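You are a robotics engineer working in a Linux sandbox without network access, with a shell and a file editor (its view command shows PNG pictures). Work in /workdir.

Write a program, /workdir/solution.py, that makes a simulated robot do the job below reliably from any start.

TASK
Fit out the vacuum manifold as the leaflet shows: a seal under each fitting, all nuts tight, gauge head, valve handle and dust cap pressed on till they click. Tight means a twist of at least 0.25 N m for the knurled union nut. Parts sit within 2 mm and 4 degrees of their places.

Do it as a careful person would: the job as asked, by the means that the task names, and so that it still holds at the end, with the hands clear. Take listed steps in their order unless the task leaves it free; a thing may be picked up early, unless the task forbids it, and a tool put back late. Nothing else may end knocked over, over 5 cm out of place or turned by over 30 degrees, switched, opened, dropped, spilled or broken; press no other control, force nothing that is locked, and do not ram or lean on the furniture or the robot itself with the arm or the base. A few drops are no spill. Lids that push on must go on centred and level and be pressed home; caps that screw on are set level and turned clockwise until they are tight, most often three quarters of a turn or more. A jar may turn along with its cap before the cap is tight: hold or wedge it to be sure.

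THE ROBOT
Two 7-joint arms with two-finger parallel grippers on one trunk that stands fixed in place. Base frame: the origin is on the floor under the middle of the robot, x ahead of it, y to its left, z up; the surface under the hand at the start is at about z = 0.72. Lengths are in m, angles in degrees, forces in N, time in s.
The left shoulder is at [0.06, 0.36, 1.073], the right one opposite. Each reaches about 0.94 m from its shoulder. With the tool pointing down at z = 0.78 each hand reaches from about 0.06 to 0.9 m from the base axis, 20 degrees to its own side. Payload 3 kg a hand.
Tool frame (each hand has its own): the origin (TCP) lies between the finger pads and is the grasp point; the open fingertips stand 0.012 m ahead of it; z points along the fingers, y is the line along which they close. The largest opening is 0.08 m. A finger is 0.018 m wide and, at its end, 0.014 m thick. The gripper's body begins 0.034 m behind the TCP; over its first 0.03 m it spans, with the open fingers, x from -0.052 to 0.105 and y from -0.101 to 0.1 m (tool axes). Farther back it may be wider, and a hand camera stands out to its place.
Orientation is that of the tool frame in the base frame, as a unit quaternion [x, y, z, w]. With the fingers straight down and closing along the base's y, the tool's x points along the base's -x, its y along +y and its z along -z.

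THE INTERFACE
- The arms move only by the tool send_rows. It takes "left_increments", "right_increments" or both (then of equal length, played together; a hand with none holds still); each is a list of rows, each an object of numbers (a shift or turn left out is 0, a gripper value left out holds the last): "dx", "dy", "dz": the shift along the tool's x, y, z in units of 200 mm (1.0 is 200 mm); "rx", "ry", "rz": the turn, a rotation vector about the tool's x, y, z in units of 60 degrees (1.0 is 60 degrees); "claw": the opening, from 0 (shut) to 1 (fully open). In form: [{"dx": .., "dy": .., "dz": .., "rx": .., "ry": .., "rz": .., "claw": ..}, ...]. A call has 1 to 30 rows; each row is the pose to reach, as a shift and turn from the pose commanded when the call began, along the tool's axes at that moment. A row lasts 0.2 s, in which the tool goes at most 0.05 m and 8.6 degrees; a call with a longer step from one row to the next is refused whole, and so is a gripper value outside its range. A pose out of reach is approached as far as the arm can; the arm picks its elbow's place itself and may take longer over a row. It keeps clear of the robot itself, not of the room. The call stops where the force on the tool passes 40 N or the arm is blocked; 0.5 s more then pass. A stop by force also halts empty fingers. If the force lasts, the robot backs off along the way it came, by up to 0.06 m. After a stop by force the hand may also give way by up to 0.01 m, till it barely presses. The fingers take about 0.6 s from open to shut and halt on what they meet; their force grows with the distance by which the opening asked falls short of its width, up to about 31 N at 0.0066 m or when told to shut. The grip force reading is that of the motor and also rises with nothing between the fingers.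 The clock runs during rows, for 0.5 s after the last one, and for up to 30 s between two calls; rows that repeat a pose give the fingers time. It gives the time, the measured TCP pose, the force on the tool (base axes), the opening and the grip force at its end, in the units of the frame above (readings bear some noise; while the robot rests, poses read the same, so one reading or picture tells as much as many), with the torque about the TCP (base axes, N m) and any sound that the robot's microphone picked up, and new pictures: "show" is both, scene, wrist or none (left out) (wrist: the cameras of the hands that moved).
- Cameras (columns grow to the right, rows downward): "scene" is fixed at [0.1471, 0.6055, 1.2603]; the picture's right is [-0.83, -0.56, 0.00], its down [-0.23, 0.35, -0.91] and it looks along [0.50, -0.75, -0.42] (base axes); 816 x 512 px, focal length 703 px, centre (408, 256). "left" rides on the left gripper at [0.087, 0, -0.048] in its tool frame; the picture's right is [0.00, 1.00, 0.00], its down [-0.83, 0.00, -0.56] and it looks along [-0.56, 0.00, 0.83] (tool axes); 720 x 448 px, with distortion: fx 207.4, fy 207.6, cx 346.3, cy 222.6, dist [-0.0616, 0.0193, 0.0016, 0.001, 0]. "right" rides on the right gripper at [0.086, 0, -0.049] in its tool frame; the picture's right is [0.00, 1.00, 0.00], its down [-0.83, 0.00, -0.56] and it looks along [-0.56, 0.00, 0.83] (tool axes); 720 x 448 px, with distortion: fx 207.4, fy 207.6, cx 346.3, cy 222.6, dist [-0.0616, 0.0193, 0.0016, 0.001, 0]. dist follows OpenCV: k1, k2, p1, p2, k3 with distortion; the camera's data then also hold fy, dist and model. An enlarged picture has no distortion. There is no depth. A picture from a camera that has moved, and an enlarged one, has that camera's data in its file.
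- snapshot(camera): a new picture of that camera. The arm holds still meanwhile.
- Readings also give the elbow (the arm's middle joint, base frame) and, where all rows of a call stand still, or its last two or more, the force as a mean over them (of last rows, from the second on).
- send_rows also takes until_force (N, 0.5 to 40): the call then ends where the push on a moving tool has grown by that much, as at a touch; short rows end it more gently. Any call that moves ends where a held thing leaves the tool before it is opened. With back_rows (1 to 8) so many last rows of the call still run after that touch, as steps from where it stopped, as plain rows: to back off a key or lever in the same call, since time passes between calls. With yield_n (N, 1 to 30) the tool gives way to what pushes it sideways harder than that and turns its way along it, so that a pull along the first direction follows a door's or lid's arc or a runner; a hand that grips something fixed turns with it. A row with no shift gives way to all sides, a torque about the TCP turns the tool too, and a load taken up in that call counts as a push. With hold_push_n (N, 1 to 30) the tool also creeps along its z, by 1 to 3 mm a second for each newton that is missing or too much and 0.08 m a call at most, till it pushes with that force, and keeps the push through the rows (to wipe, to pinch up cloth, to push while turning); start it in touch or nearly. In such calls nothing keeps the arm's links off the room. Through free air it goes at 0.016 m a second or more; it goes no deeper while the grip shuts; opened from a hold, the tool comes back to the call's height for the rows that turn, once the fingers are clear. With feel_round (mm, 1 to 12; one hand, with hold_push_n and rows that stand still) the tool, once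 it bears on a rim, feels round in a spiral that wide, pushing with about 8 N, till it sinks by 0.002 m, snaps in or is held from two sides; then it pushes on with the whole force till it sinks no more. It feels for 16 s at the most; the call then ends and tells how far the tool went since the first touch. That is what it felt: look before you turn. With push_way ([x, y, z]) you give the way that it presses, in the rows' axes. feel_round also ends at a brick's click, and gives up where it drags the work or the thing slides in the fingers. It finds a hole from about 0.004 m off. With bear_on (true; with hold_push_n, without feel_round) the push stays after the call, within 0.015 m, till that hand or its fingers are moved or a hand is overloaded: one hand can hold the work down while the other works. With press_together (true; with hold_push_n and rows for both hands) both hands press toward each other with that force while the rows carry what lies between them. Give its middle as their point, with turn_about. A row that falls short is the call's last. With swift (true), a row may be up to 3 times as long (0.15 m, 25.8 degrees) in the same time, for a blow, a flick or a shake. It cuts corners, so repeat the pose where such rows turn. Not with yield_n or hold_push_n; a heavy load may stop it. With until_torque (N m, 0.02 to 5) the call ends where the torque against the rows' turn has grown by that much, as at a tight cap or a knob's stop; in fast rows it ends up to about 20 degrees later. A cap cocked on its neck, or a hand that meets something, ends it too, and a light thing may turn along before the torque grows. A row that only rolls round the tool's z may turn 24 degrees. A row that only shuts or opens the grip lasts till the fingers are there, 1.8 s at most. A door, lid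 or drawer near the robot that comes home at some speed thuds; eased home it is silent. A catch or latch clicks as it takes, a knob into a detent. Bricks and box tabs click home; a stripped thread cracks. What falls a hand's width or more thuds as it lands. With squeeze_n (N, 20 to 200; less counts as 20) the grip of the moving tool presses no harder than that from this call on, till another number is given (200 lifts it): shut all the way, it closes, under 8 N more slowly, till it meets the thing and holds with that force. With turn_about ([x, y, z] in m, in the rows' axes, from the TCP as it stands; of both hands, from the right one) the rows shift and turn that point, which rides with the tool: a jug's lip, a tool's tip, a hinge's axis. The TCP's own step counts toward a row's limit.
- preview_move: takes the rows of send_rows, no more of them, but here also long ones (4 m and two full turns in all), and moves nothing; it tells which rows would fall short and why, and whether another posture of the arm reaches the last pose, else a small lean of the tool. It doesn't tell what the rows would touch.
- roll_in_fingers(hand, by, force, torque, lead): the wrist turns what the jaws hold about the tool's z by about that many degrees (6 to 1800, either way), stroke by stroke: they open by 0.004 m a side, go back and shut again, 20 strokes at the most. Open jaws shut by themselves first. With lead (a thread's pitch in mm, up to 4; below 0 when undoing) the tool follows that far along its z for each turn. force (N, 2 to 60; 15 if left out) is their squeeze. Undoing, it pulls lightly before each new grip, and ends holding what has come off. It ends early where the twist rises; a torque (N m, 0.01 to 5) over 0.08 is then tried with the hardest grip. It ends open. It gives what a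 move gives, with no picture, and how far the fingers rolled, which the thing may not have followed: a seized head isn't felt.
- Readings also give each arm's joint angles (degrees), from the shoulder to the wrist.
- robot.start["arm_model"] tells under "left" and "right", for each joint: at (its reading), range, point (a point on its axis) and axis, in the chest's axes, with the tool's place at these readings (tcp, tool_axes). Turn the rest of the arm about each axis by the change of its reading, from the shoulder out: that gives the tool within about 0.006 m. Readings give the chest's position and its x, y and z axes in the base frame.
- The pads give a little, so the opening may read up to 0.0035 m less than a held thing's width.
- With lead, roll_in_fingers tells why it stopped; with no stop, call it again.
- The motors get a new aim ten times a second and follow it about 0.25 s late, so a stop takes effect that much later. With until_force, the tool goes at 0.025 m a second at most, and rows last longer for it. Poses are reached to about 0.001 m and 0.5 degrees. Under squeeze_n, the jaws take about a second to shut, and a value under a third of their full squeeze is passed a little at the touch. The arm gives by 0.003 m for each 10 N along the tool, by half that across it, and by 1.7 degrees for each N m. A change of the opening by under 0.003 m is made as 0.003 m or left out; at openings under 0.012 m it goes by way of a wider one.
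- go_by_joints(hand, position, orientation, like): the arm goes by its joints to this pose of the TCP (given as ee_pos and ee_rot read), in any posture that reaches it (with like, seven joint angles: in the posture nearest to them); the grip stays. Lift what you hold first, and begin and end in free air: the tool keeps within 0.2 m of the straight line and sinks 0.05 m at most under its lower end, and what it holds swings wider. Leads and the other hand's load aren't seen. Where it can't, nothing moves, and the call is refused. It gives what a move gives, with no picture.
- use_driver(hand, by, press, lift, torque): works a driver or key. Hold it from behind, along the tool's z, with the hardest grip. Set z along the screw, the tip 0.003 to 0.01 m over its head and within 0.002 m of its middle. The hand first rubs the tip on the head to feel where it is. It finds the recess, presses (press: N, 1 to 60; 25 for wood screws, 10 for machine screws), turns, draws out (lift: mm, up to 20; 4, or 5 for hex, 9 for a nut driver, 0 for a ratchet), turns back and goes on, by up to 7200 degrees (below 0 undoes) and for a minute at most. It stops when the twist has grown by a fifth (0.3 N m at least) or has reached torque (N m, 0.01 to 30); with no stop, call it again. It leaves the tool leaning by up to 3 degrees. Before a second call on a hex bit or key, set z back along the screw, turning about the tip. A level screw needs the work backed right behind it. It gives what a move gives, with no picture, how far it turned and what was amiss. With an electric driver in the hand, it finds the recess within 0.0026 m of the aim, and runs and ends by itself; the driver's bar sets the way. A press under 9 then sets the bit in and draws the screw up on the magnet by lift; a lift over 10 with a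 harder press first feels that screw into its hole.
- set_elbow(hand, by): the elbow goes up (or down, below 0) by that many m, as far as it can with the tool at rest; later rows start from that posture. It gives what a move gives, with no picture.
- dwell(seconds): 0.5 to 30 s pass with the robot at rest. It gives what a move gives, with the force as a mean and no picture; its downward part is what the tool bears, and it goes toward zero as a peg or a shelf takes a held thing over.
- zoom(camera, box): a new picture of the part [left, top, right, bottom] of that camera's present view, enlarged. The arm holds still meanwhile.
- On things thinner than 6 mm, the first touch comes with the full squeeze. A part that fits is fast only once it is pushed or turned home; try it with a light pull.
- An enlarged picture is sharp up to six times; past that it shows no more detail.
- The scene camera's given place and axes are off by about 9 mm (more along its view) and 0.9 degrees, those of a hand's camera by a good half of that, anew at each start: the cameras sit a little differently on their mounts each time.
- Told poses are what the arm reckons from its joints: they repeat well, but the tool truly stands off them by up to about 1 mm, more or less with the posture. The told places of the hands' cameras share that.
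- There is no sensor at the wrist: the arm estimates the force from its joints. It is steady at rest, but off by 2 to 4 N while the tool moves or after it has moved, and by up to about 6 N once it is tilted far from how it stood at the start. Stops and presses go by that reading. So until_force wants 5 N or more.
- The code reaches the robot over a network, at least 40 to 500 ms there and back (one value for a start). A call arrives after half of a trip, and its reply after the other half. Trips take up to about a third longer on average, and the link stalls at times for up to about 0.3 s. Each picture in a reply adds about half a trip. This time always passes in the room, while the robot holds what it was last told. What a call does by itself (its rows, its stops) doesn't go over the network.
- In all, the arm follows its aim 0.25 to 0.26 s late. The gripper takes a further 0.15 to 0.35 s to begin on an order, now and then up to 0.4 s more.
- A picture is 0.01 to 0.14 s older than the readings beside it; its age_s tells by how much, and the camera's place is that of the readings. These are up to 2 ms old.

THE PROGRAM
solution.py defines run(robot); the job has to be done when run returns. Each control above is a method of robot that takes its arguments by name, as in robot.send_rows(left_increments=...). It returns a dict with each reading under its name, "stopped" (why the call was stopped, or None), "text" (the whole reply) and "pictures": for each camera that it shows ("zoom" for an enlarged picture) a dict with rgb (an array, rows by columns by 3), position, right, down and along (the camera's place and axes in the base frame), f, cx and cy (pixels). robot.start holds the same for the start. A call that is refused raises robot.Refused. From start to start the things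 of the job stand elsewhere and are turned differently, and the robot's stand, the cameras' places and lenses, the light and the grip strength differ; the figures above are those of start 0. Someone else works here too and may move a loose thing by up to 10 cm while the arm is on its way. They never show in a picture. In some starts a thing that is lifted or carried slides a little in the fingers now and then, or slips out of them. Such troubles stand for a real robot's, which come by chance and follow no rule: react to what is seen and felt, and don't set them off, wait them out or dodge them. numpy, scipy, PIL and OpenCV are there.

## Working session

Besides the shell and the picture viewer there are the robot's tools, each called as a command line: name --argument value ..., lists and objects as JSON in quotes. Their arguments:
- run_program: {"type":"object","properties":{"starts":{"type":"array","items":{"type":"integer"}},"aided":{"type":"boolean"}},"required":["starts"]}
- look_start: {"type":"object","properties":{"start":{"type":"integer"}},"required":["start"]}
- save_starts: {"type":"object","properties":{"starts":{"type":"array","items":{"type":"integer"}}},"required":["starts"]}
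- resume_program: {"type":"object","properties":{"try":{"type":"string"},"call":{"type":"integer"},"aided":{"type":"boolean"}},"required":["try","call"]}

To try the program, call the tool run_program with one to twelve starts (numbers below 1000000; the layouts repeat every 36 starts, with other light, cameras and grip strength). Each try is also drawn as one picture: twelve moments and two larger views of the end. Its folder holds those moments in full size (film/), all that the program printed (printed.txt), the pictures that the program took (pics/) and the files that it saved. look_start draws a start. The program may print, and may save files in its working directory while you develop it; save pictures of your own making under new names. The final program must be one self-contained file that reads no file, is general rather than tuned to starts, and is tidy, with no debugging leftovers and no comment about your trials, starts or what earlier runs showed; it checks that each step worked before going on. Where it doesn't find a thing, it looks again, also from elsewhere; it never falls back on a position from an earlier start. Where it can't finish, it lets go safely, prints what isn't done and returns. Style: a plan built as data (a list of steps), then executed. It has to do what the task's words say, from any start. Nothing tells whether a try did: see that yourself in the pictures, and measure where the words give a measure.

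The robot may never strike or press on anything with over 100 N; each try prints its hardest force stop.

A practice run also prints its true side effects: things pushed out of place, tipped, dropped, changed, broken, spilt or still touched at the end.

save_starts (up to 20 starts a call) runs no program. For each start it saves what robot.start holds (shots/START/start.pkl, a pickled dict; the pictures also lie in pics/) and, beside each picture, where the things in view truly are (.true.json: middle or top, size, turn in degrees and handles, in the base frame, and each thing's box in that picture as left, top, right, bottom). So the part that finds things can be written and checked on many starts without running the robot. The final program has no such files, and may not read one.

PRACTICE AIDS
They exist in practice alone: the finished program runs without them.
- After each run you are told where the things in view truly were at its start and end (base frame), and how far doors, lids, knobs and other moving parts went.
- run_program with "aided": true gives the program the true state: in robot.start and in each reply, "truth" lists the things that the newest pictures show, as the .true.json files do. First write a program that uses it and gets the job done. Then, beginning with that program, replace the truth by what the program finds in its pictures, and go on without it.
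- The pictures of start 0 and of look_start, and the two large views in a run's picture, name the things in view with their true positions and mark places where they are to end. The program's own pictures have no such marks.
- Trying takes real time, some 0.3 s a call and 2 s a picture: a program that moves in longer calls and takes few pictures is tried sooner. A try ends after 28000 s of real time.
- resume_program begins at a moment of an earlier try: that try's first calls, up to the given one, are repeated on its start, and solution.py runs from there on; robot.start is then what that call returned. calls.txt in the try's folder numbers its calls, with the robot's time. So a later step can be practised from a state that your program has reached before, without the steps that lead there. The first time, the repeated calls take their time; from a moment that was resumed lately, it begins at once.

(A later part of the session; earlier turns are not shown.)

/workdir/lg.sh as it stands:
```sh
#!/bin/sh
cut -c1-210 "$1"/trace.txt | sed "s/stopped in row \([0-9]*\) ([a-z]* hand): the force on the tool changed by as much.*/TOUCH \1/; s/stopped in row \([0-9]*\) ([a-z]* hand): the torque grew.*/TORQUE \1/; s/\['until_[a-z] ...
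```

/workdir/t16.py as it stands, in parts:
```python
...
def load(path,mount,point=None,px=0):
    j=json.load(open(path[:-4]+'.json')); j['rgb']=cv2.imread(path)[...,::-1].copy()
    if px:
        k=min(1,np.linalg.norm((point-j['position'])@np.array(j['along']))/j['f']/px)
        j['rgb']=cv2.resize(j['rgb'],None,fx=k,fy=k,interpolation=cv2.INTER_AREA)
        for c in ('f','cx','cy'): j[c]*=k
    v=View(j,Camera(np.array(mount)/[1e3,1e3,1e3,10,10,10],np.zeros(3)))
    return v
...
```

run_program --starts '[44,70,47,50,53,59,60,62,63,64,65,66]' --aided true

```text
start 44: the program ran to its end; ended at 1475 s after 863 calls; force stops 0; side effects: none; picture: runs/026_start44/film.png
truly, at the start (base frame, m): centring seal middle [0.828, 0.235, 0.726], turned 107.0 degrees; sensor tube middle [0.677, -0.18, 0.747], turned -7.0 degrees; centring seal middle [0.6, -0.292, 0.726], turned 77.0 degrees; brass vent valve middle [0.744, -0.528, 0.744], turned 55.0 degrees; centring seal middle [0.896, -0.11, 0.726], turned 169.0 degrees; copper hose barb middle [0.7, 0.185, 0.747], turned 1.0 degrees; centring seal middle [0.735, -0.217, 0.726], turned 98.0 degrees; blue blanking stub middle [0.512, -0.396, 0.737], turned 85.0 degrees; knurled union nut middle [0.728, -0.049, 0.731], turned -81.0 degrees; knurled union nut middle [0.766, -0.405, 0.731], turned -7.0 degrees; knurled union nut middle [0.689, -0.405, 0.731], turned 169.0 degrees; knurled union nut middle [0.839, -0.444, 0.731], turned -16.0 degrees; green gauge head middle [0.695, -0.289, 0.742], turned 103.0 degrees; black valve handle middle [0.645, 0.035, 0.727], turned -48.0 degrees; red dust cap middle [0.692, 0.241, 0.73], turned -45.0 degrees; black grooved roller middle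 [0.705, 0.302, 0.74], turned -90.0 degrees
truly, at the end (base frame, m): centring seal middle [0.825, -0.033, 0.798], turned -134.0 degrees; sensor tube middle [0.825, -0.033, 0.827], turned 12.0 degrees; centring seal middle [0.825, -0.189, 0.798], turned 45.0 degrees; brass vent valve middle [0.825, -0.11, 0.824], turned 65.0 degrees; centring seal middle [0.825, -0.267, 0.798], turned 169.0 degrees; copper hose barb middle [0.825, -0.189, 0.827], turned -146.0 degrees; centring seal middle [0.825, -0.11, 0.798], turned 99.0 degrees; blue blanking stub middle [0.826, -0.267, 0.817], turned 85.0 degrees; knurled union nut middle [0.825, -0.033, 0.799], turned 94.0 degrees; knurled union nut middle [0.825, -0.189, 0.799], turned 149.0 degrees; knurled union nut middle [0.825, -0.111, 0.799], turned -11.0 degrees; knurled union nut middle [0.825, -0.267, 0.799], turned -179.0 degrees; green gauge head middle [0.825, -0.033, 0.862], turned 123.0 degrees; black valve handle middle [0.825, -0.11, 0.844], turned -27.0 degrees; red dust cap middle [0.825, -0.189, 0.849], turned 76.0 degrees
319 set seal SPARE: no hand gets at seal.
1474 The manifold is fitted out.

start 70: the program ran to its end; ended at 1555 s after 1001 calls; force stops 0; side effects: none; picture: runs/026_start70/film.png
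truly, at the start (base frame, m): centring seal middle [0.722, 0.011, 0.726], turned -83.0 degrees; sensor tube middle [0.738, -0.079, 0.747], turned 148.0 degrees; centring seal middle [0.7, 0.118, 0.726], turned -158.0 degrees; brass vent valve middle [0.65, -0.173, 0.744], turned 9.0 degrees; centring seal middle [0.762, 0.2, 0.726], turned 146.0 degrees; copper hose barb middle [0.568, -0.085, 0.747], turned 92.0 degrees; centring seal middle [0.671, 0.191, 0.726], turned -82.0 degrees; blue blanking stub middle [0.739, -0.443, 0.737], turned 76.0 degrees; knurled union nut middle [0.714, -0.252, 0.731], turned -114.0 degrees; knurled union nut middle [0.599, 0.012, 0.731], turned 175.0 degrees; knurled union nut middle [0.589, -0.285, 0.731], turned 27.0 degrees; knurled union nut middle [0.894, -0.557, 0.731], turned 178.0 degrees; green gauge head middle [0.904, -0.159, 0.742], turned -84.0 degrees; black valve handle middle [0.866, 0.092, 0.727], turned 9.0 degrees; red dust cap middle [0.706, -0.127, 0.73], turned -2.0 degrees; black grooved roller middle [0.705, 0.302, 0.74], turned -90.0 degrees
truly, at the end (base frame, m): centring seal middle [0.825, -0.267, 0.798], turned -64.0 degrees; sensor tube middle [0.826, -0.033, 0.827], turned 167.0 degrees; centring seal middle [0.825, -0.11, 0.798], turned 178.0 degrees; brass vent valve middle [0.825, -0.11, 0.824], turned 9.0 degrees; centring seal middle [0.825, -0.188, 0.798], turned -151.0 degrees; copper hose barb middle [0.825, -0.188, 0.827], turned 40.0 degrees; centring seal middle [0.825, -0.033, 0.798], turned -102.0 degrees; blue blanking stub middle [0.825, -0.267, 0.817], turned 78.0 degrees; knurled union nut middle [0.825, -0.111, 0.799], turned 96.0 degrees; knurled union nut middle [0.825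, -0.033, 0.799], turned -15.0 degrees; knurled union nut middle [0.825, -0.189, 0.799], turned 173.0 degrees; knurled union nut middle [0.825, -0.267, 0.799], turned 1.0 degrees; green gauge head middle [0.826, -0.033, 0.862], turned -179.0 degrees; black valve handle middle [0.825, -0.11, 0.844], turned 46.0 degrees; red dust cap middle [0.826, -0.188, 0.849], turned -1.0 degrees
296 set seal VENT: seal does not go on.
426 set seal PUMP: seal does not go on.
1320 set gauge head GAUGE: gauge head slipped out of right hand.
1381 set gauge head GAUGE: gauge head has shifted too far in fingers.
1453 set valve handle VENT: valve handle lies otherwise than it seemed.
1472 set valve handle VENT: valve handle slipped out of left hand.
1555 The manifold is fitted out.

start 47: the program ran to its end; ended at 1186 s after 638 calls; force stops 0; side effects: none; picture: runs/026_start47/film.png
truly, at the start (base frame, m): centring seal middle [0.859, 0.034, 0.726], turned 93.0 degrees; sensor tube middle [0.632, -0.013, 0.747], turned -133.0 degrees; centring seal middle [0.492, -0.093, 0.726], turned 163.0 degrees; brass vent valve middle [0.694, -0.504, 0.744], turned -87.0 degrees; centring seal middle [0.767, 0.137, 0.726], turned -63.0 degrees; copper hose barb middle [0.476, 0.143, 0.747], turned 85.0 degrees; blue blanking stub middle [0.555, -0.334, 0.737], turned -31.0 degrees; knurled union nut middle [0.483, -0.262, 0.731], turned 127.0 degrees; knurled union nut middle [0.425, -0.413, 0.731], turned 111.0 degrees; knurled union nut middle [0.826, -0.509, 0.731], turned -26.0 degrees; knurled union nut middle [0.532, -0.446, 0.731], turned 126.0 degrees; green gauge head middle [0.666, -0.592, 0.742], turned 56.0 degrees; black valve handle middle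 [0.746, -0.025, 0.727], turned -87.0 degrees; red dust cap middle [0.368, -0.028, 0.73], turned -166.0 degrees; black grooved roller middle [0.555, 0.202, 0.74], turned -90.0 degrees; black grooved roller middle [0.555, 0.258, 0.74], turned -90.0 degrees
truly, at the end (base frame, m): centring seal middle [0.675, -0.211, 0.798], turned -60.0 degrees; sensor tube middle [0.676, -0.133, 0.827], turned -138.0 degrees; centring seal middle [0.675, -0.289, 0.798], turned 43.0 degrees; brass vent valve middle [0.675, -0.211, 0.824], turned -84.0 degrees; centring seal middle [0.676, -0.133, 0.798], turned -147.0 degrees; copper hose barb middle [0.676, -0.289, 0.827], turned 91.0 degrees; blue blanking stub middle [0.675, -0.367, 0.817], turned -21.0 degrees; knurled union nut middle [0.675, -0.133, 0.799], turned -129.0 degrees; knurled union nut middle [0.675, -0.211, 0.799], turned -92.0 degrees; knurled union nut middle [0.675, -0.367, 0.799], turned 119.0 degrees; knurled union nut middle [0.675, -0.289, 0.799], turned -85.0 degrees; green gauge head middle [0.676, -0.133, 0.862], turned 56.0 degrees; black valve handle middle [0.675, -0.211, 0.844], turned -67.0 degrees; red dust cap middle [0.676, -0.289, 0.848], turned 35.0 degrees; black grooved roller middle [0.555, 0.37, 0.74], turned -90.0 degrees; white grooved roller middle [0.555, 0.632, 0.745], turned -90.0 degrees
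1186 The manifold is fitted out.

start 50: the program ran to its end; ended at 985 s after 669 calls; force stops 0; side effects: none; picture: runs/026_start50/film.png
truly, at the start (base frame, m): centring seal middle [0.823, 0.097, 0.726], turned 150.0 degrees; sensor tube middle [0.366, 0.11, 0.747], turned -138.0 degrees; centring seal middle [0.451, -0.099, 0.726], turned -90.0 degrees; brass vent valve middle [0.557, -0.404, 0.744], turned 73.0 degrees; centring seal middle [0.627, 0.078, 0.726], turned 162.0 degrees; copper hose barb middle [0.495, 0.091, 0.747], turned -105.0 degrees; centring seal middle [0.475, 0.175, 0.726], turned -13.0 degrees; blue blanking stub middle [0.669, -0.53, 0.737], turned 27.0 degrees; knurled union nut middle [0.521, -0.125, 0.731], turned -13.0 degrees; knurled union nut middle [0.453, -0.25, 0.731], turned 133.0 degrees; knurled union nut middle [0.549, -0.017, 0.731], turned -87.0 degrees; knurled union nut middle [0.517, -0.334, 0.731], turned 143.0 degrees; green gauge head middle [0.572, -0.257, 0.742], turned -28.0 degrees; black valve handle middle [0.689, 0.123, 0.727], turned 124.0 degrees; red dust cap middle [0.831, 0.239, 0.73], turned 9.0 degrees; black grooved roller middle [0.555, 0.302, 0.74], turned -90.0 degrees
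truly, at the end (base frame, m): centring seal middle [0.675, -0.111, 0.798], turned -173.0 degrees; sensor tube middle [0.676, -0.033, 0.827], turned 17.0 degrees; centring seal middle [0.675, -0.267, 0.798], turned -90.0 degrees; brass vent valve middle [0.676, -0.111, 0.824], turned 60.0 degrees; centring seal middle [0.675, -0.189, 0.798], turned 125.0 degrees; copper hose barb middle [0.675, -0.189, 0.827], turned -176.0 degrees; centring seal middle [0.675, -0.033, 0.798], turned -40.0 degrees; blue blanking stub middle [0.675, -0.267, 0.817], turned 27.0 degrees; knurled union nut middle [0.675, -0.111, 0.799], turned 149.0 degrees; knurled union nut middle [0.675, -0.189, 0.799], turned -100.0 degrees; knurled union nut middle [0.675, -0.033, 0.799], turned 76.0 degrees; knurled union nut middle [0.675, -0.267, 0.799], turned -20.0 degrees; green gauge head middle [0.676, -0.033, 0.862], turned -29.0 degrees; black valve handle middle [0.676, -0.111, 0.844], turned 84.0 degrees; red dust cap middle [0.675, -0.189, 0.848], turned -32.0 degrees; black grooved roller middle [0.555, 0.47, 0.74], turned -90.0 degrees
203 set seal PUMP: seal is not where it was.
985 The manifold is fitted out.

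start 53: the program ran to its end; ended at 1101 s after 713 calls; force stops 0; side effects: none; picture: runs/026_start53/film.png
truly, at the start (base frame, m): centring seal middle [0.544, -0.029, 0.726], turned -12.0 degrees; sensor tube middle [0.694, 0.074, 0.747], turned -94.0 degrees; centring seal middle [0.774, 0.069, 0.726], turned -151.0 degrees; brass vent valve middle [0.567, -0.425, 0.744], turned 46.0 degrees; centring seal middle [0.839, -0.208, 0.726], turned -21.0 degrees; copper hose barb middle [0.612, -0.154, 0.747], turned -26.0 degrees; centring seal middle [0.502, -0.168, 0.726], turned 67.0 degrees; blue blanking stub middle [0.629, -0.432, 0.737], turned 167.0 degrees; knurled union nut middle [0.656, -0.252, 0.731], turned -122.0 degrees; knurled union nut middle [0.68, -0.163, 0.731], turned 16.0 degrees; knurled union nut middle [0.823, -0.482, 0.731], turned -80.0 degrees; knurled union nut middle [0.9, -0.419, 0.731], turned -98.0 degrees; green gauge head middle [0.661, -0.329, 0.742], turned -85.0 degrees; black valve handle middle [0.692, 0.226, 0.727], turned -55.0 degrees; red dust cap middle [0.628, -0.065, 0.73], turned -63.0 degrees; black grooved roller middle [0.655, 0.302, 0.74], turned -90.0 degrees
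truly, at the end (base frame, m): centring seal middle [0.775, -0.111, 0.798], turned -12.0 degrees; sensor tube middle [0.776, -0.033, 0.827], turned 138.0 degrees; centring seal middle [0.775, -0.033, 0.798], turned -174.0 degrees; brass vent valve middle [0.776, -0.111, 0.824], turned 44.0 degrees; copper hose barb middle [0.775, -0.189, 0.827], turned 176.0 degrees; centring seal middle [0.775, -0.189, 0.798], turned -27.0 degrees; blue blanking stub middle [0.775, -0.267, 0.817], turned 168.0 degrees; knurled union nut middle [0.775, -0.111, 0.799], turned 36.0 degrees; knurled union nut middle [0.775, -0.033, 0.799], turned 135.0 degrees; knurled union nut middle [0.775, -0.267, 0.799], turned 41.0 degrees; knurled union nut middle [0.775, -0.189, 0.799], turned 73.0 degrees; green gauge head middle [0.776, -0.033, 0.862], turned -85.0 degrees; black valve handle middle [0.776, -0.111, 0.844], turned -95.0 degrees; red dust cap middle [0.775, -0.189, 0.848], turned -63.0 degrees; black grooved roller middle [0.655, 0.47, 0.74], turned -90.0 degrees; black grooved roller middle [0.655, 0.414, 0.74], turned -90.0 degrees
944 set gauge head GAUGE: gauge head sits askew GAUGE.
1101 The manifold is fitted out.

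start 59: the program ran to its end; ended at 1128 s after 653 calls; force stops 0; side effects: none; picture: runs/026_start59/film.png
truly, at the start (base frame, m): centring seal middle [0.363, -0.104, 0.726], turned 166.0 degrees; sensor tube middle [0.587, -0.125, 0.747], turned -96.0 degrees; centring seal middle [0.493, -0.252, 0.726], turned 179.0 degrees; brass vent valve middle [0.529, -0.306, 0.744], turned -86.0 degrees; centring seal middle [0.525, -0.184, 0.726], turned 43.0 degrees; copper hose barb middle [0.733, -0.157, 0.747], turned 174.0 degrees; centring seal middle [0.833, 0.052, 0.726], turned 57.0 degrees; blue blanking stub middle [0.709, -0.595, 0.737], turned 156.0 degrees; knurled union nut middle [0.512, -0.372, 0.731], turned 106.0 degrees; knurled union nut middle [0.534, -0.522, 0.731], turned -21.0 degrees; knurled union nut middle [0.878, -0.507, 0.731], turned 21.0 degrees; knurled union nut middle [0.67, -0.67, 0.731], turned 146.0 degrees; green gauge head middle [0.42, -0.461, 0.742], turned 78.0 degrees; black valve handle middle [0.56, 0.078, 0.727], turned 48.0 degrees; red dust cap middle [0.654, -0.053, 0.73], turned 71.0 degrees; black grooved roller middle [0.555, 0.202, 0.74], turned -90.0 degrees
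truly, at the end (base frame, m): centring seal middle [0.676, -0.21, 0.798], turned -4.0 degrees; sensor tube middle [0.676, -0.133, 0.827], turned -66.0 degrees; centring seal middle [0.675, -0.367, 0.798], turned -177.0 degrees; brass vent valve middle [0.676, -0.211, 0.824], turned -100.0 degrees; centring seal middle [0.676, -0.289, 0.798], turned -100.0 degrees; copper hose barb middle [0.676, -0.289, 0.827], turned 154.0 degrees; centring seal middle [0.675, -0.132, 0.798], turned -52.0 degrees; blue blanking stub middle [0.676, -0.367, 0.817], turned 156.0 degrees; knurled union nut middle [0.675, -0.133, 0.799], turned -133.0 degrees; knurled union nut middle [0.675, -0.289, 0.799], turned 99.0 degrees; knurled union nut middle [0.675, -0.211, 0.799], turned 178.0 degrees; knurled union nut middle [0.675, -0.367, 0.799], turned -9.0 degrees; green gauge head middle [0.676, -0.133, 0.862], turned -12.0 degrees; black valve handle middle [0.676, -0.211, 0.844], turned 57.0 degrees; red dust cap middle [0.676, -0.289, 0.849], turned 1.0 degrees; black grooved roller middle [0.555, 0.37, 0.74], turned -90.0 degrees
1127 The manifold is fitted out.

start 60: the program ran to its end; ended at 1006 s after 665 calls; force stops 0; side effects: none; picture: runs/026_start60/film.png
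truly, at the start (base frame, m): centring seal middle [0.668, 0.094, 0.726], turned -136.0 degrees; sensor tube middle [0.855, -0.218, 0.747], turned 80.0 degrees; centring seal middle [0.643, -0.192, 0.726], turned 132.0 degrees; brass vent valve middle [0.826, -0.461, 0.744], turned -79.0 degrees; centring seal middle [0.692, -0.131, 0.726], turned 176.0 degrees; copper hose barb middle [0.841, 0.027, 0.747], turned -73.0 degrees; centring seal middle [0.674, -0.013, 0.726], turned -66.0 degrees; blue blanking stub middle [0.702, -0.425, 0.737], turned -55.0 degrees; knurled union nut middle [0.599, -0.427, 0.731], turned -148.0 degrees; knurled union nut middle [0.527, -0.501, 0.731], turned 83.0 degrees; knurled union nut middle [0.835, -0.561, 0.731], turned 125.0 degrees; knurled union nut middle [0.661, -0.295, 0.731], turned 31.0 degrees; green gauge head middle [0.666, -0.627, 0.742], turned -112.0 degrees; black valve handle middle [0.546, -0.194, 0.727], turned -95.0 degrees; red dust cap middle [0.578, 0.09, 0.73], turned -81.0 degrees; black grooved roller middle [0.655, 0.202, 0.74], turned -90.0 degrees
truly, at the end (base frame, m): centring seal middle [0.775, -0.132, 0.798], turned 113.0 degrees; sensor tube middle [0.775, -0.132, 0.827], turned -146.0 degrees; centring seal middle [0.776, -0.366, 0.798], turned 132.0 degrees; brass vent valve middle [0.775, -0.211, 0.824], turned -70.0 degrees; centring seal middle [0.775, -0.288, 0.798], turned -38.0 degrees; copper hose barb middle [0.776, -0.288, 0.827], turned -44.0 degrees; centring seal middle [0.775, -0.211, 0.798], turned -67.0 degrees; blue blanking stub middle [0.775, -0.367, 0.817], turned -56.0 degrees; knurled union nut middle [0.775, -0.211, 0.799], turned 45.0 degrees; knurled union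 nut middle [0.775, -0.289, 0.799], turned -143.0 degrees; knurled union nut middle [0.775, -0.367, 0.799], turned -37.0 degrees; knurled union nut middle [0.775, -0.133, 0.799], turned 145.0 degrees; green gauge head middle [0.775, -0.132, 0.862], turned 16.0 degrees; black valve handle middle [0.775, -0.211, 0.844], turned -55.0 degrees; red dust cap middle [0.776, -0.288, 0.848], turned -90.0 degrees; black grooved roller middle [0.655, 0.37, 0.74], turned -90.0 degrees
834 set gauge head GAUGE: gauge head slipped out of right hand.
1006 The manifold is fitted out.

start 62: the program ran to its end; ended at 1163 s after 712 calls; force stops 0; side effects: none; picture: runs/026_start62/film.png
truly, at the start (base frame, m): centring seal middle [0.497, -0.141, 0.726], turned -144.0 degrees; sensor tube middle [0.571, 0.045, 0.747], turned -90.0 degrees; centring seal middle [0.754, 0.026, 0.726], turned -175.0 degrees; brass vent valve middle [0.615, -0.096, 0.744], turned -148.0 degrees; centring seal middle [0.598, 0.147, 0.726], turned 9.0 degrees; copper hose barb middle [0.706, 0.213, 0.747], turned -9.0 degrees; centring seal middle [0.633, -0.272, 0.726], turned 164.0 degrees; blue blanking stub middle [0.553, -0.234, 0.737], turned -100.0 degrees; knurled union nut middle [0.426, -0.395, 0.731], turned -123.0 degrees; knurled union nut middle [0.711, -0.407, 0.731], turned 30.0 degrees; knurled union nut middle [0.558, -0.321, 0.731], turned -67.0 degrees; knurled union nut middle [0.789, -0.47, 0.731], turned 18.0 degrees; green gauge head middle [0.697, -0.486, 0.742], turned -104.0 degrees; black valve handle middle [0.735, 0.086, 0.727], turned -45.0 degrees; red dust cap middle [0.639, 0.012, 0.73], turned 160.0 degrees; manifold leaflet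 middle [0.894, -0.13, 0.853], turned -91.0 degrees
truly, at the end (base frame, m): centring seal middle [0.726, -0.111, 0.798], turned -145.0 degrees; sensor tube middle [0.726, -0.032, 0.827], turned -141.0 degrees; centring seal middle [0.725, -0.266, 0.798], turned 56.0 degrees; brass vent valve middle [0.725, -0.111, 0.824], turned -141.0 degrees; centring seal middle [0.725, -0.032, 0.798], turned 115.0 degrees; copper hose barb middle [0.726, -0.189, 0.827], turned -101.0 degrees; centring seal middle [0.726, -0.189, 0.798], turned -98.0 degrees; blue blanking stub middle [0.726, -0.267, 0.817], turned -101.0 degrees; knurled union nut middle [0.725, -0.111, 0.799], turned -3.0 degrees; knurled union nut middle [0.725, -0.189, 0.799], turned 129.0 degrees; knurled union nut middle [0.725, -0.033, 0.799], turned 54.0 degrees; knurled union nut middle [0.725, -0.267, 0.799], turned -145.0 degrees; green gauge head middle [0.726, -0.032, 0.862], turned -104.0 degrees; black valve handle middle [0.725, -0.111, 0.844], turned -55.0 degrees; red dust cap middle [0.726, -0.189, 0.848], turned 159.0 degrees; black grooved roller middle [0.605, 0.47, 0.74], turned -90.0 degrees
1163 The manifold is fitted out.

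start 63: the program ran to its end; ended at 1081 s after 692 calls; force stops 1, the hardest at 40 N; side effects: none; picture: runs/026_start63/film.png
truly, at the start (base frame, m): centring seal middle [0.707, 0.04, 0.726], turned -123.0 degrees; sensor tube middle [0.819, 0.146, 0.747], turned -42.0 degrees; centring seal middle [0.485, -0.102, 0.726], turned 153.0 degrees; brass vent valve middle [0.516, -0.447, 0.744], turned 4.0 degrees; centring seal middle [0.544, 0.205, 0.726], turned 165.0 degrees; copper hose barb middle [0.58, 0.012, 0.747], turned -84.0 degrees; centring seal middle [0.507, -0.227, 0.726], turned -94.0 degrees; blue blanking stub middle [0.575, -0.263, 0.737], turned -137.0 degrees; knurled union nut middle [0.593, -0.188, 0.731], turned -143.0 degrees; knurled union nut middle [0.521, -0.02, 0.731], turned -82.0 degrees; knurled union nut middle [0.746, -0.425, 0.731], turned 166.0 degrees; knurled union nut middle [0.63, -0.443, 0.731], turned -162.0 degrees; green gauge head middle [0.653, -0.368, 0.742], turned 26.0 degrees; black valve handle middle [0.655, 0.109, 0.727], turned 100.0 degrees; red dust cap middle [0.554, -0.112, 0.73], turned -57.0 degrees; black grooved roller middle [0.555, 0.302, 0.74], turned -90.0 degrees
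truly, at the end (base frame, m): centring seal middle [0.675, -0.111, 0.798], turned -67.0 degrees; sensor tube middle [0.676, -0.032, 0.827], turned 86.0 degrees; centring seal middle [0.675, -0.189, 0.798], turned 86.0 degrees; brass vent valve middle [0.675, -0.111, 0.824], turned 4.0 degrees; centring seal middle [0.675, -0.033, 0.798], turned 38.0 degrees; copper hose barb middle [0.675, -0.189, 0.827], turned -166.0 degrees; centring seal middle [0.675, -0.267, 0.798], turned -55.0 degrees; blue blanking stub middle [0.675, -0.267, 0.817], turned -137.0 degrees; knurled union nut middle [0.675, -0.111, 0.799], turned -56.0 degrees; knurled union nut middle [0.675, -0.033, 0.799], turned 37.0 degrees; knurled union nut middle [0.675, -0.189, 0.799], turned -33.0 degrees; knurled union nut middle [0.675, -0.267, 0.799], turned -62.0 degrees; green gauge head middle [0.676, -0.032, 0.862], turned -4.0 degrees; black valve handle middle [0.675, -0.111, 0.844], turned 35.0 degrees; red dust cap middle [0.675, -0.189, 0.848], turned -58.0 degrees; black grooved roller middle [0.555, 0.47, 0.74], turned -90.0 degrees
316 set vent valve VENT: vent valve slipped out of right hand.
941 set valve handle VENT: valve handle is not where it was.
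972 set valve handle VENT: valve handle is not where it was.
1081 The manifold is fitted out.

start 64: the program ran to its end; ended at 1064 s after 644 calls; force stops 0; side effects: none; picture: runs/026_start64/film.png
truly, at the start (base frame, m): centring seal middle [0.797, 0.173, 0.726], turned 86.0 degrees; sensor tube middle [0.663, 0.115, 0.747], turned 122.0 degrees; centring seal middle [0.424, 0.1, 0.726], turned -158.0 degrees; brass vent valve middle [0.58, -0.403, 0.744], turned -161.0 degrees; centring seal middle [0.539, -0.018, 0.726], turned 119.0 degrees; copper hose barb middle [0.601, 0.082, 0.747], turned -142.0 degrees; centring seal middle [0.588, 0.179, 0.726], turned 124.0 degrees; blue blanking stub middle [0.526, -0.308, 0.737], turned -128.0 degrees; knurled union nut middle [0.47, -0.15, 0.731], turned 173.0 degrees; knurled union nut middle [0.549, -0.145, 0.731], turned 85.0 degrees; knurled union nut middle [0.702, -0.53, 0.731], turned 34.0 degrees; knurled union nut middle [0.726, -0.397, 0.731], turned 153.0 degrees; green gauge head middle [0.739, -0.313, 0.742], turned 60.0 degrees; black valve handle middle [0.521, 0.054, 0.727], turned 126.0 degrees; red dust cap middle [0.59, -0.086, 0.73], turned -92.0 degrees; black grooved roller middle [0.555, 0.302, 0.74], turned -90.0 degrees
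truly, at the end (base frame, m): centring seal middle [0.675, -0.111, 0.798], turned 35.0 degrees; sensor tube middle [0.675, -0.033, 0.827], turned -143.0 degrees; centring seal middle [0.675, -0.189, 0.798], turned 3.0 degrees; brass vent valve middle [0.675, -0.112, 0.824], turned -161.0 degrees; centring seal middle [0.675, -0.267, 0.798], turned 118.0 degrees; copper hose barb middle [0.675, -0.189, 0.827], turned -105.0 degrees; centring seal middle [0.676, -0.033, 0.798], turned -109.0 degrees; blue blanking stub middle [0.676, -0.267, 0.817], turned -128.0 degrees; knurled union nut middle [0.675, -0.111, 0.799], turned -34.0 degrees; knurled union nut middle [0.675, -0.033, 0.799], turned -157.0 degrees; knurled union nut middle [0.675, -0.267, 0.799], turned -126.0 degrees; knurled union nut middle [0.675, -0.189, 0.799], turned -89.0 degrees; green gauge head middle [0.675, -0.033, 0.862], turned 59.0 degrees; black valve handle middle [0.675, -0.112, 0.844], turned 86.0 degrees; red dust cap middle [0.675, -0.189, 0.848], turned -82.0 degrees; black grooved roller middle [0.555, 0.47, 0.74], turned -90.0 degrees
305 set vent valve VENT: vent valve is not where it was.
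1064 The manifold is fitted out.

start 65: the program ran to its end; ended at 1007 s after 624 calls; force stops 0; side effects: none; picture: runs/026_start65/film.png
truly, at the start (base frame, m): centring seal middle [0.534, 0.252, 0.726], turned 150.0 degrees; sensor tube middle [0.7, 0.162, 0.747], turned -70.0 degrees; centring seal middle [0.645, 0.055, 0.726], turned -50.0 degrees; brass vent valve middle [0.491, -0.508, 0.744], turned -68.0 degrees; centring seal middle [0.481, 0.02, 0.726], turned 111.0 degrees; copper hose barb middle [0.729, 0.084, 0.747], turned -64.0 degrees; centring seal middle [0.791, 0.162, 0.726], turned -67.0 degrees; blue blanking stub middle [0.703, -0.386, 0.737], turned -124.0 degrees; knurled union nut middle [0.446, -0.133, 0.731], turned -146.0 degrees; knurled union nut middle [0.537, -0.173, 0.731], turned -139.0 degrees; knurled union nut middle [0.802, -0.449, 0.731], turned -9.0 degrees; knurled union nut middle [0.557, -0.302, 0.731], turned -53.0 degrees; green gauge head middle [0.628, -0.458, 0.742], turned 67.0 degrees; black valve handle middle [0.489, 0.125, 0.727], turned -25.0 degrees; red dust cap middle [0.575, -0.112, 0.73], turned 82.0 degrees; black grooved roller middle [0.555, 0.302, 0.74], turned -90.0 degrees
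truly, at the end (base frame, m): centring seal middle [0.675, -0.033, 0.798], turned -139.0 degrees; sensor tube middle [0.676, -0.033, 0.827], turned -123.0 degrees; centring seal middle [0.675, -0.189, 0.798], turned 52.0 degrees; brass vent valve middle [0.676, -0.111, 0.824], turned -104.0 degrees; centring seal middle [0.676, -0.267, 0.798], turned 103.0 degrees; copper hose barb middle [0.675, -0.189, 0.827], turned 58.0 degrees; centring seal middle [0.675, -0.111, 0.798], turned -96.0 degrees; blue blanking stub middle [0.676, -0.267, 0.817], turned -104.0 degrees; knurled union nut middle [0.675, -0.033, 0.799], turned -24.0 degrees; knurled union nut middle [0.675, -0.111, 0.799], turned 0.0 degrees; knurled union nut middle [0.675, -0.267, 0.799], turned 179.0 degrees; knurled union nut middle [0.675, -0.189, 0.799], turned 47.0 degrees; green gauge head middle [0.676, -0.033, 0.862], turned 67.0 degrees; black valve handle middle [0.676, -0.111, 0.844], turned -65.0 degrees; red dust cap middle [0.675, -0.189, 0.848], turned 81.0 degrees; black grooved roller middle [0.555, 0.47, 0.74], turned -90.0 degrees
146 set seal VENT: seal is not where it was.
1007 The manifold is fitted out.

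start 66: the program ran to its end; ended at 1556 s after 830 calls; force stops 0; side effects: none; picture: runs/026_start66/film.png
truly, at the start (base frame, m): centring seal middle [0.69, -0.034, 0.726], turned -170.0 degrees; sensor tube middle [0.642, 0.038, 0.747], turned 29.0 degrees; centring seal middle [0.721, 0.223, 0.726], turned 115.0 degrees; brass vent valve middle [0.601, -0.032, 0.744], turned -169.0 degrees; centring seal middle [0.529, 0.169, 0.726], turned 166.0 degrees; copper hose barb middle [0.717, 0.133, 0.747], turned -41.0 degrees; centring seal middle [0.83, -0.331, 0.726], turned -87.0 degrees; blue blanking stub middle [0.624, -0.1, 0.737], turned -98.0 degrees; knurled union nut middle [0.483, -0.017, 0.731], turned 66.0 degrees; knurled union nut middle [0.566, -0.188, 0.731], turned -175.0 degrees; knurled union nut middle [0.701, -0.409, 0.731], turned 109.0 degrees; knurled union nut middle [0.692, -0.299, 0.731], turned -111.0 degrees; green gauge head middle [0.801, -0.417, 0.742], turned -134.0 degrees; black valve handle middle [0.798, 0.085, 0.727], turned -108.0 degrees; red dust cap middle [0.859, 0.039, 0.73], turned 108.0 degrees; black grooved roller middle [0.655, 0.302, 0.74], turned -90.0 degrees
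truly, at the end (base frame, m): centring seal middle [0.775, -0.189, 0.798], turned 158.0 degrees; sensor tube middle [0.776, -0.032, 0.827], turned 45.0 degrees; centring seal middle [0.775, -0.032, 0.798], turned -122.0 degrees; brass vent valve middle [0.775, -0.11, 0.824], turned 175.0 degrees; centring seal middle [0.775, -0.111, 0.798], turned 120.0 degrees; copper hose barb middle [0.775, -0.189, 0.827], turned -139.0 degrees; centring seal middle [0.775, -0.267, 0.798], turned -87.0 degrees; blue blanking stub middle [0.775, -0.267, 0.817], turned -99.0 degrees; knurled union nut middle [0.775, -0.033, 0.799], turned -168.0 degrees; knurled union nut middle [0.775, -0.111, 0.799], turned -1.0 degrees; knurled union nut middle [0.775, -0.267, 0.799], turned -58.0 degrees; knurled union nut middle [0.775, -0.189, 0.799], turned 50.0 degrees; green gauge head middle [0.776, -0.032, 0.862], turned -134.0 degrees; black valve handle middle [0.775, -0.11, 0.844], turned -18.0 degrees; red dust cap middle [0.859, 0.039, 0.73], turned 108.0 degrees; black grooved roller middle [0.655, 0.47, 0.74], turned -90.0 degrees
953 set dust cap PUMP: no hand gets at dust cap.
965 set dust cap PUMP: no hand gets at dust cap.
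976 set dust cap PUMP: no hand gets at dust cap.
1085 set dust cap PUMP: no dust cap is to be seen.
1160 set dust cap PUMP: no hand gets at dust cap.
1301 set dust cap PUMP: no hand gets at dust cap.
1314 set dust cap PUMP: no hand gets at dust cap.
1322 set dust cap PUMP: no hand gets at dust cap.
1437 set dust cap PUMP: no dust cap is to be seen.
1509 set dust cap PUMP: no hand gets at dust cap.
1522 set dust cap PUMP: no hand gets at dust cap.
1542 set dust cap PUMP: no hand gets at dust cap.
1556 Not done: set dust cap PUMP; press home dust cap PUMP.
```

```bash
cd /workdir; ./lg.sh runs/026_start66 | grep -v "recheck\|send" | awk '$1<130 || ($1>935 && $1<990)' | cut -c1-200 | head -40; cat t12.py | head -50; cat > bv.py <<'E'
import pickle,sys,numpy as np,cv2
b=pickle.load(open(f'/workdir/runs/{sys.argv[1]}/bench.pkl','rb'))
f=b['fixed']
im=np.clip((f-0.72)*2500,0,255).astype(np.uint8); im=cv2.cvtColor(im,cv2.COLOR_GRAY2BGR); im[b['strange']]=(0,0,200)
for n,p,a,s in b['parts']: cv2.circle(im,(int((p[1]+0.95)*1000),int((p[0]-0.15)*1000)),12,(0,255,0),2)
cv2.imwrite('/workdir/v/b.png',im[::-1,::-1][::2,::2])
E
python3 bv.py 026_start66
```

```text
 0.0 STEP find the manifold and the parts call 0
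 5.4 go_by_joints l [-5, -42, -16, 159, -12, 63, -12] > [-22, -40, 0, 159, 0, 62, -22] 
 27.1 go_by_joints r [3, -44, -23, 158, -18, 64, -7] > [-22, -40, 0, 159, 0, 62, -22] 
 43.0 set_elbow l [16, 56, 30, 53, -26, 76, 10] > [19, 54, 23, 53, -19, 75, 8] 
 75.5 survey [776.1 -34.2 796. 775. -268.2 796. ] [([-1.2, -0.6, 3.6, -3.5, 1.6, 1.3]), ([1.7, 3.1, -10.9, -3.4, 11.1, -4.8])] missing cpu 27
 75.5 STEP clear the way call 40
 75.5 STEP set the seal on port GAUGE call 40
 110.6 go_by_joints r [-37, -42, 14, 159, 11, 62, -31] > [-22, -40, 0, 159, 0, 62, -22] 
 114.7 carry seal [721.2 220.7 720. ] ax [0. 0. 1.] l y70 l5 c0.9 > l y-20 l5 c0.6 held [-3. 0. 9.] call 45
 120.5 inspect #19 ['0.58', '0.66'] (([721.9, 221.7, 720. ]), 0) err [0.9 -1.3 0. ] tilt 0
 939.7 confirm #97 0.35 sh 1.00 [0. 0.7 -0.7] tilt 1.1 err [0.8 -0.5 -0.7] tilt 0
 939.7 STEP press home the valve handle on port VENT call 599
 950.2 STEP set the dust cap on port PUMP call 604
 953.3 carry dust cap [861.6 37. 720. ] ax [0. 0. 1.] NONE call 607
 953.3 Trying to set the dust cap on port PUMP: no hand gets at the dust cap.
 953.3 STEP set the dust cap on port PUMP call 607
 960.5 recognised ['plainly'] [('dust cap', ([860.3, 36.5, 740. ]), ([0., 0., -1.]), '0.59', 'err [1.3 -2.5 0. ] tilt 0')]
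 960.5 searched; missing pic 99
 964.8 carry dust cap [860.3 36.5 740. ] ax [0. 0. -1.] NONE call 611
 964.8 Trying to set the dust cap on port PUMP: no hand gets at the dust cap.
 964.8 STEP set the dust cap on port PUMP call 611
 971.7 recognised ['plainly'] [('dust cap', ([861.2, 36.8, 720. ]), ([0., 0., 1.]), '0.68', 'err [2.2 -2.2 0. ] tilt 0')]
 971.7 searched; missing pic 101
 976.0 carry dust cap [861.2 36.8 720. ] ax [0. 0. 1.] NONE call 615
 976.0 Trying to set the dust cap on port PUMP: no hand gets at the dust cap.
 976.0 STEP set the dust cap on port PUMP call 615
 985.1 recognised ['plainly'] 
# offline planner test from truth
from vis import *
from truth import truth
import sys
class FakeRobot:
    def __init__(s,i): s.start=pickle.load(open(f'shots/{i}/start.pkl','rb'))
Arm.reaches=lambda s,*p: True
Job.park=Job.glance=lambda s,a: True
def make(i):
    B=pickle.load(open(f'v/bench{i}.pkl','rb')); j=Job(FakeRobot(i)); Bench.note_leaflets=lambda s,v:None
    b=j.bench=Bench(B['P'],[]); f=B['fixed'].copy()
    m=Relief(fits=[s[0].fit for s in b.stacks]).widened(2*MM).heights>TABLE+MM
    b.fixed=np.where(m,b.fixed,f)
    for n,c,t in truth(i):
        p=next(p for p in b.missing() if p.kind is K[n]); p.fit=Fit(p.kind.shape,np.r_[c[:2],TABLE],UP)
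    j.table=Delaunay([p[:2] for p in (*b.ports,*(q.fit.base for q in b.loose()))])
    return j
def desc(c): return '%s y%.0f l%.0f c%.1f'%(c.arm.side[0],c.pose.yaw,c.pose.lean,c.cost)
if __name__=='__main__':
  for i in [int(a) for a in sys.argv[1:]] or surveys():
    j=make(i); b=j.bench; out=[]; t0=time.time(); S={}
    def pick(part,take): take.arm.load=part; take.arm.held=take.held; part.fit=None; S['take']=take; take.arm.point=take.pose.point
    def note(give,tag):
        take=S['take']; part=give.arm.load
        if take.cost+give.cost>0.9: out.append(f'{part.kind.name.split()[-1]}: {desc(take)} > {tag} {desc(give)}')
    def set_down(give): note(give,'ASIDE'); give.arm.load.fit=give.rest; give.arm.load.detours+=1; give.arm.load=None
    def mount(give,port): note(give,port); p=give.arm.load; p.fit=b.seat(p.kind,port); b.stacks[port].append(p); give.arm.load=None
    def lower(arm,give,*a): note(give,'ON SEAL'); arm.pose=give.pose; arm.point=give.pose.point
    def feel(s,pose,*a): out.append('drag %s'%((pose.point-s.point)*1000).round()); s.pose=pose; s.point=pose.point
    j.pick,j.set_down,j.mount,j.lower=pick,set_down,mount,lower; Arm.feel=feel; Arm.aim=Arm.follow=lambda *a:None
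    j.clear_way()
    for st in plan()[2:]:
        try:
            if st.action is Job.set_on:
                for k in range(7):
                    if not st.done(j): st.do(j)
                if not st.done(j): raise Trouble('4 moves')
            elif st.action is Job.tighten:
                seat=b.seat(NUT,st.port,True); w=sweeps(j.arms,Room(b.relief(b.stacks[st.port])),seat,PORT_TOP+b.pile(st.port).shape.height)
                if not w or w[0][1][0].lean: out.append('T%d %s l%d %d..%d'%(st.port,w[0][0].side[0],w[0][1][0].lean,w[0][1][0].yaw,w[0][1][-1].yaw) if w else 'T NONE')
                b.fitted(NUT,st.port).fit=seat
        except Trouble as e:
            out.append('FAIL '+str(e)); p=next(p for p in b.missing()+b.loose() if p.kind is st.kind); p.fit=b.seat(p.kind,st.port); b.stacks[st.port].append(p)
    print(i,'%.0fs'%(time.time()-t0),b.ports[0][:2].round(3),' | '.join(out),flush=True)
```

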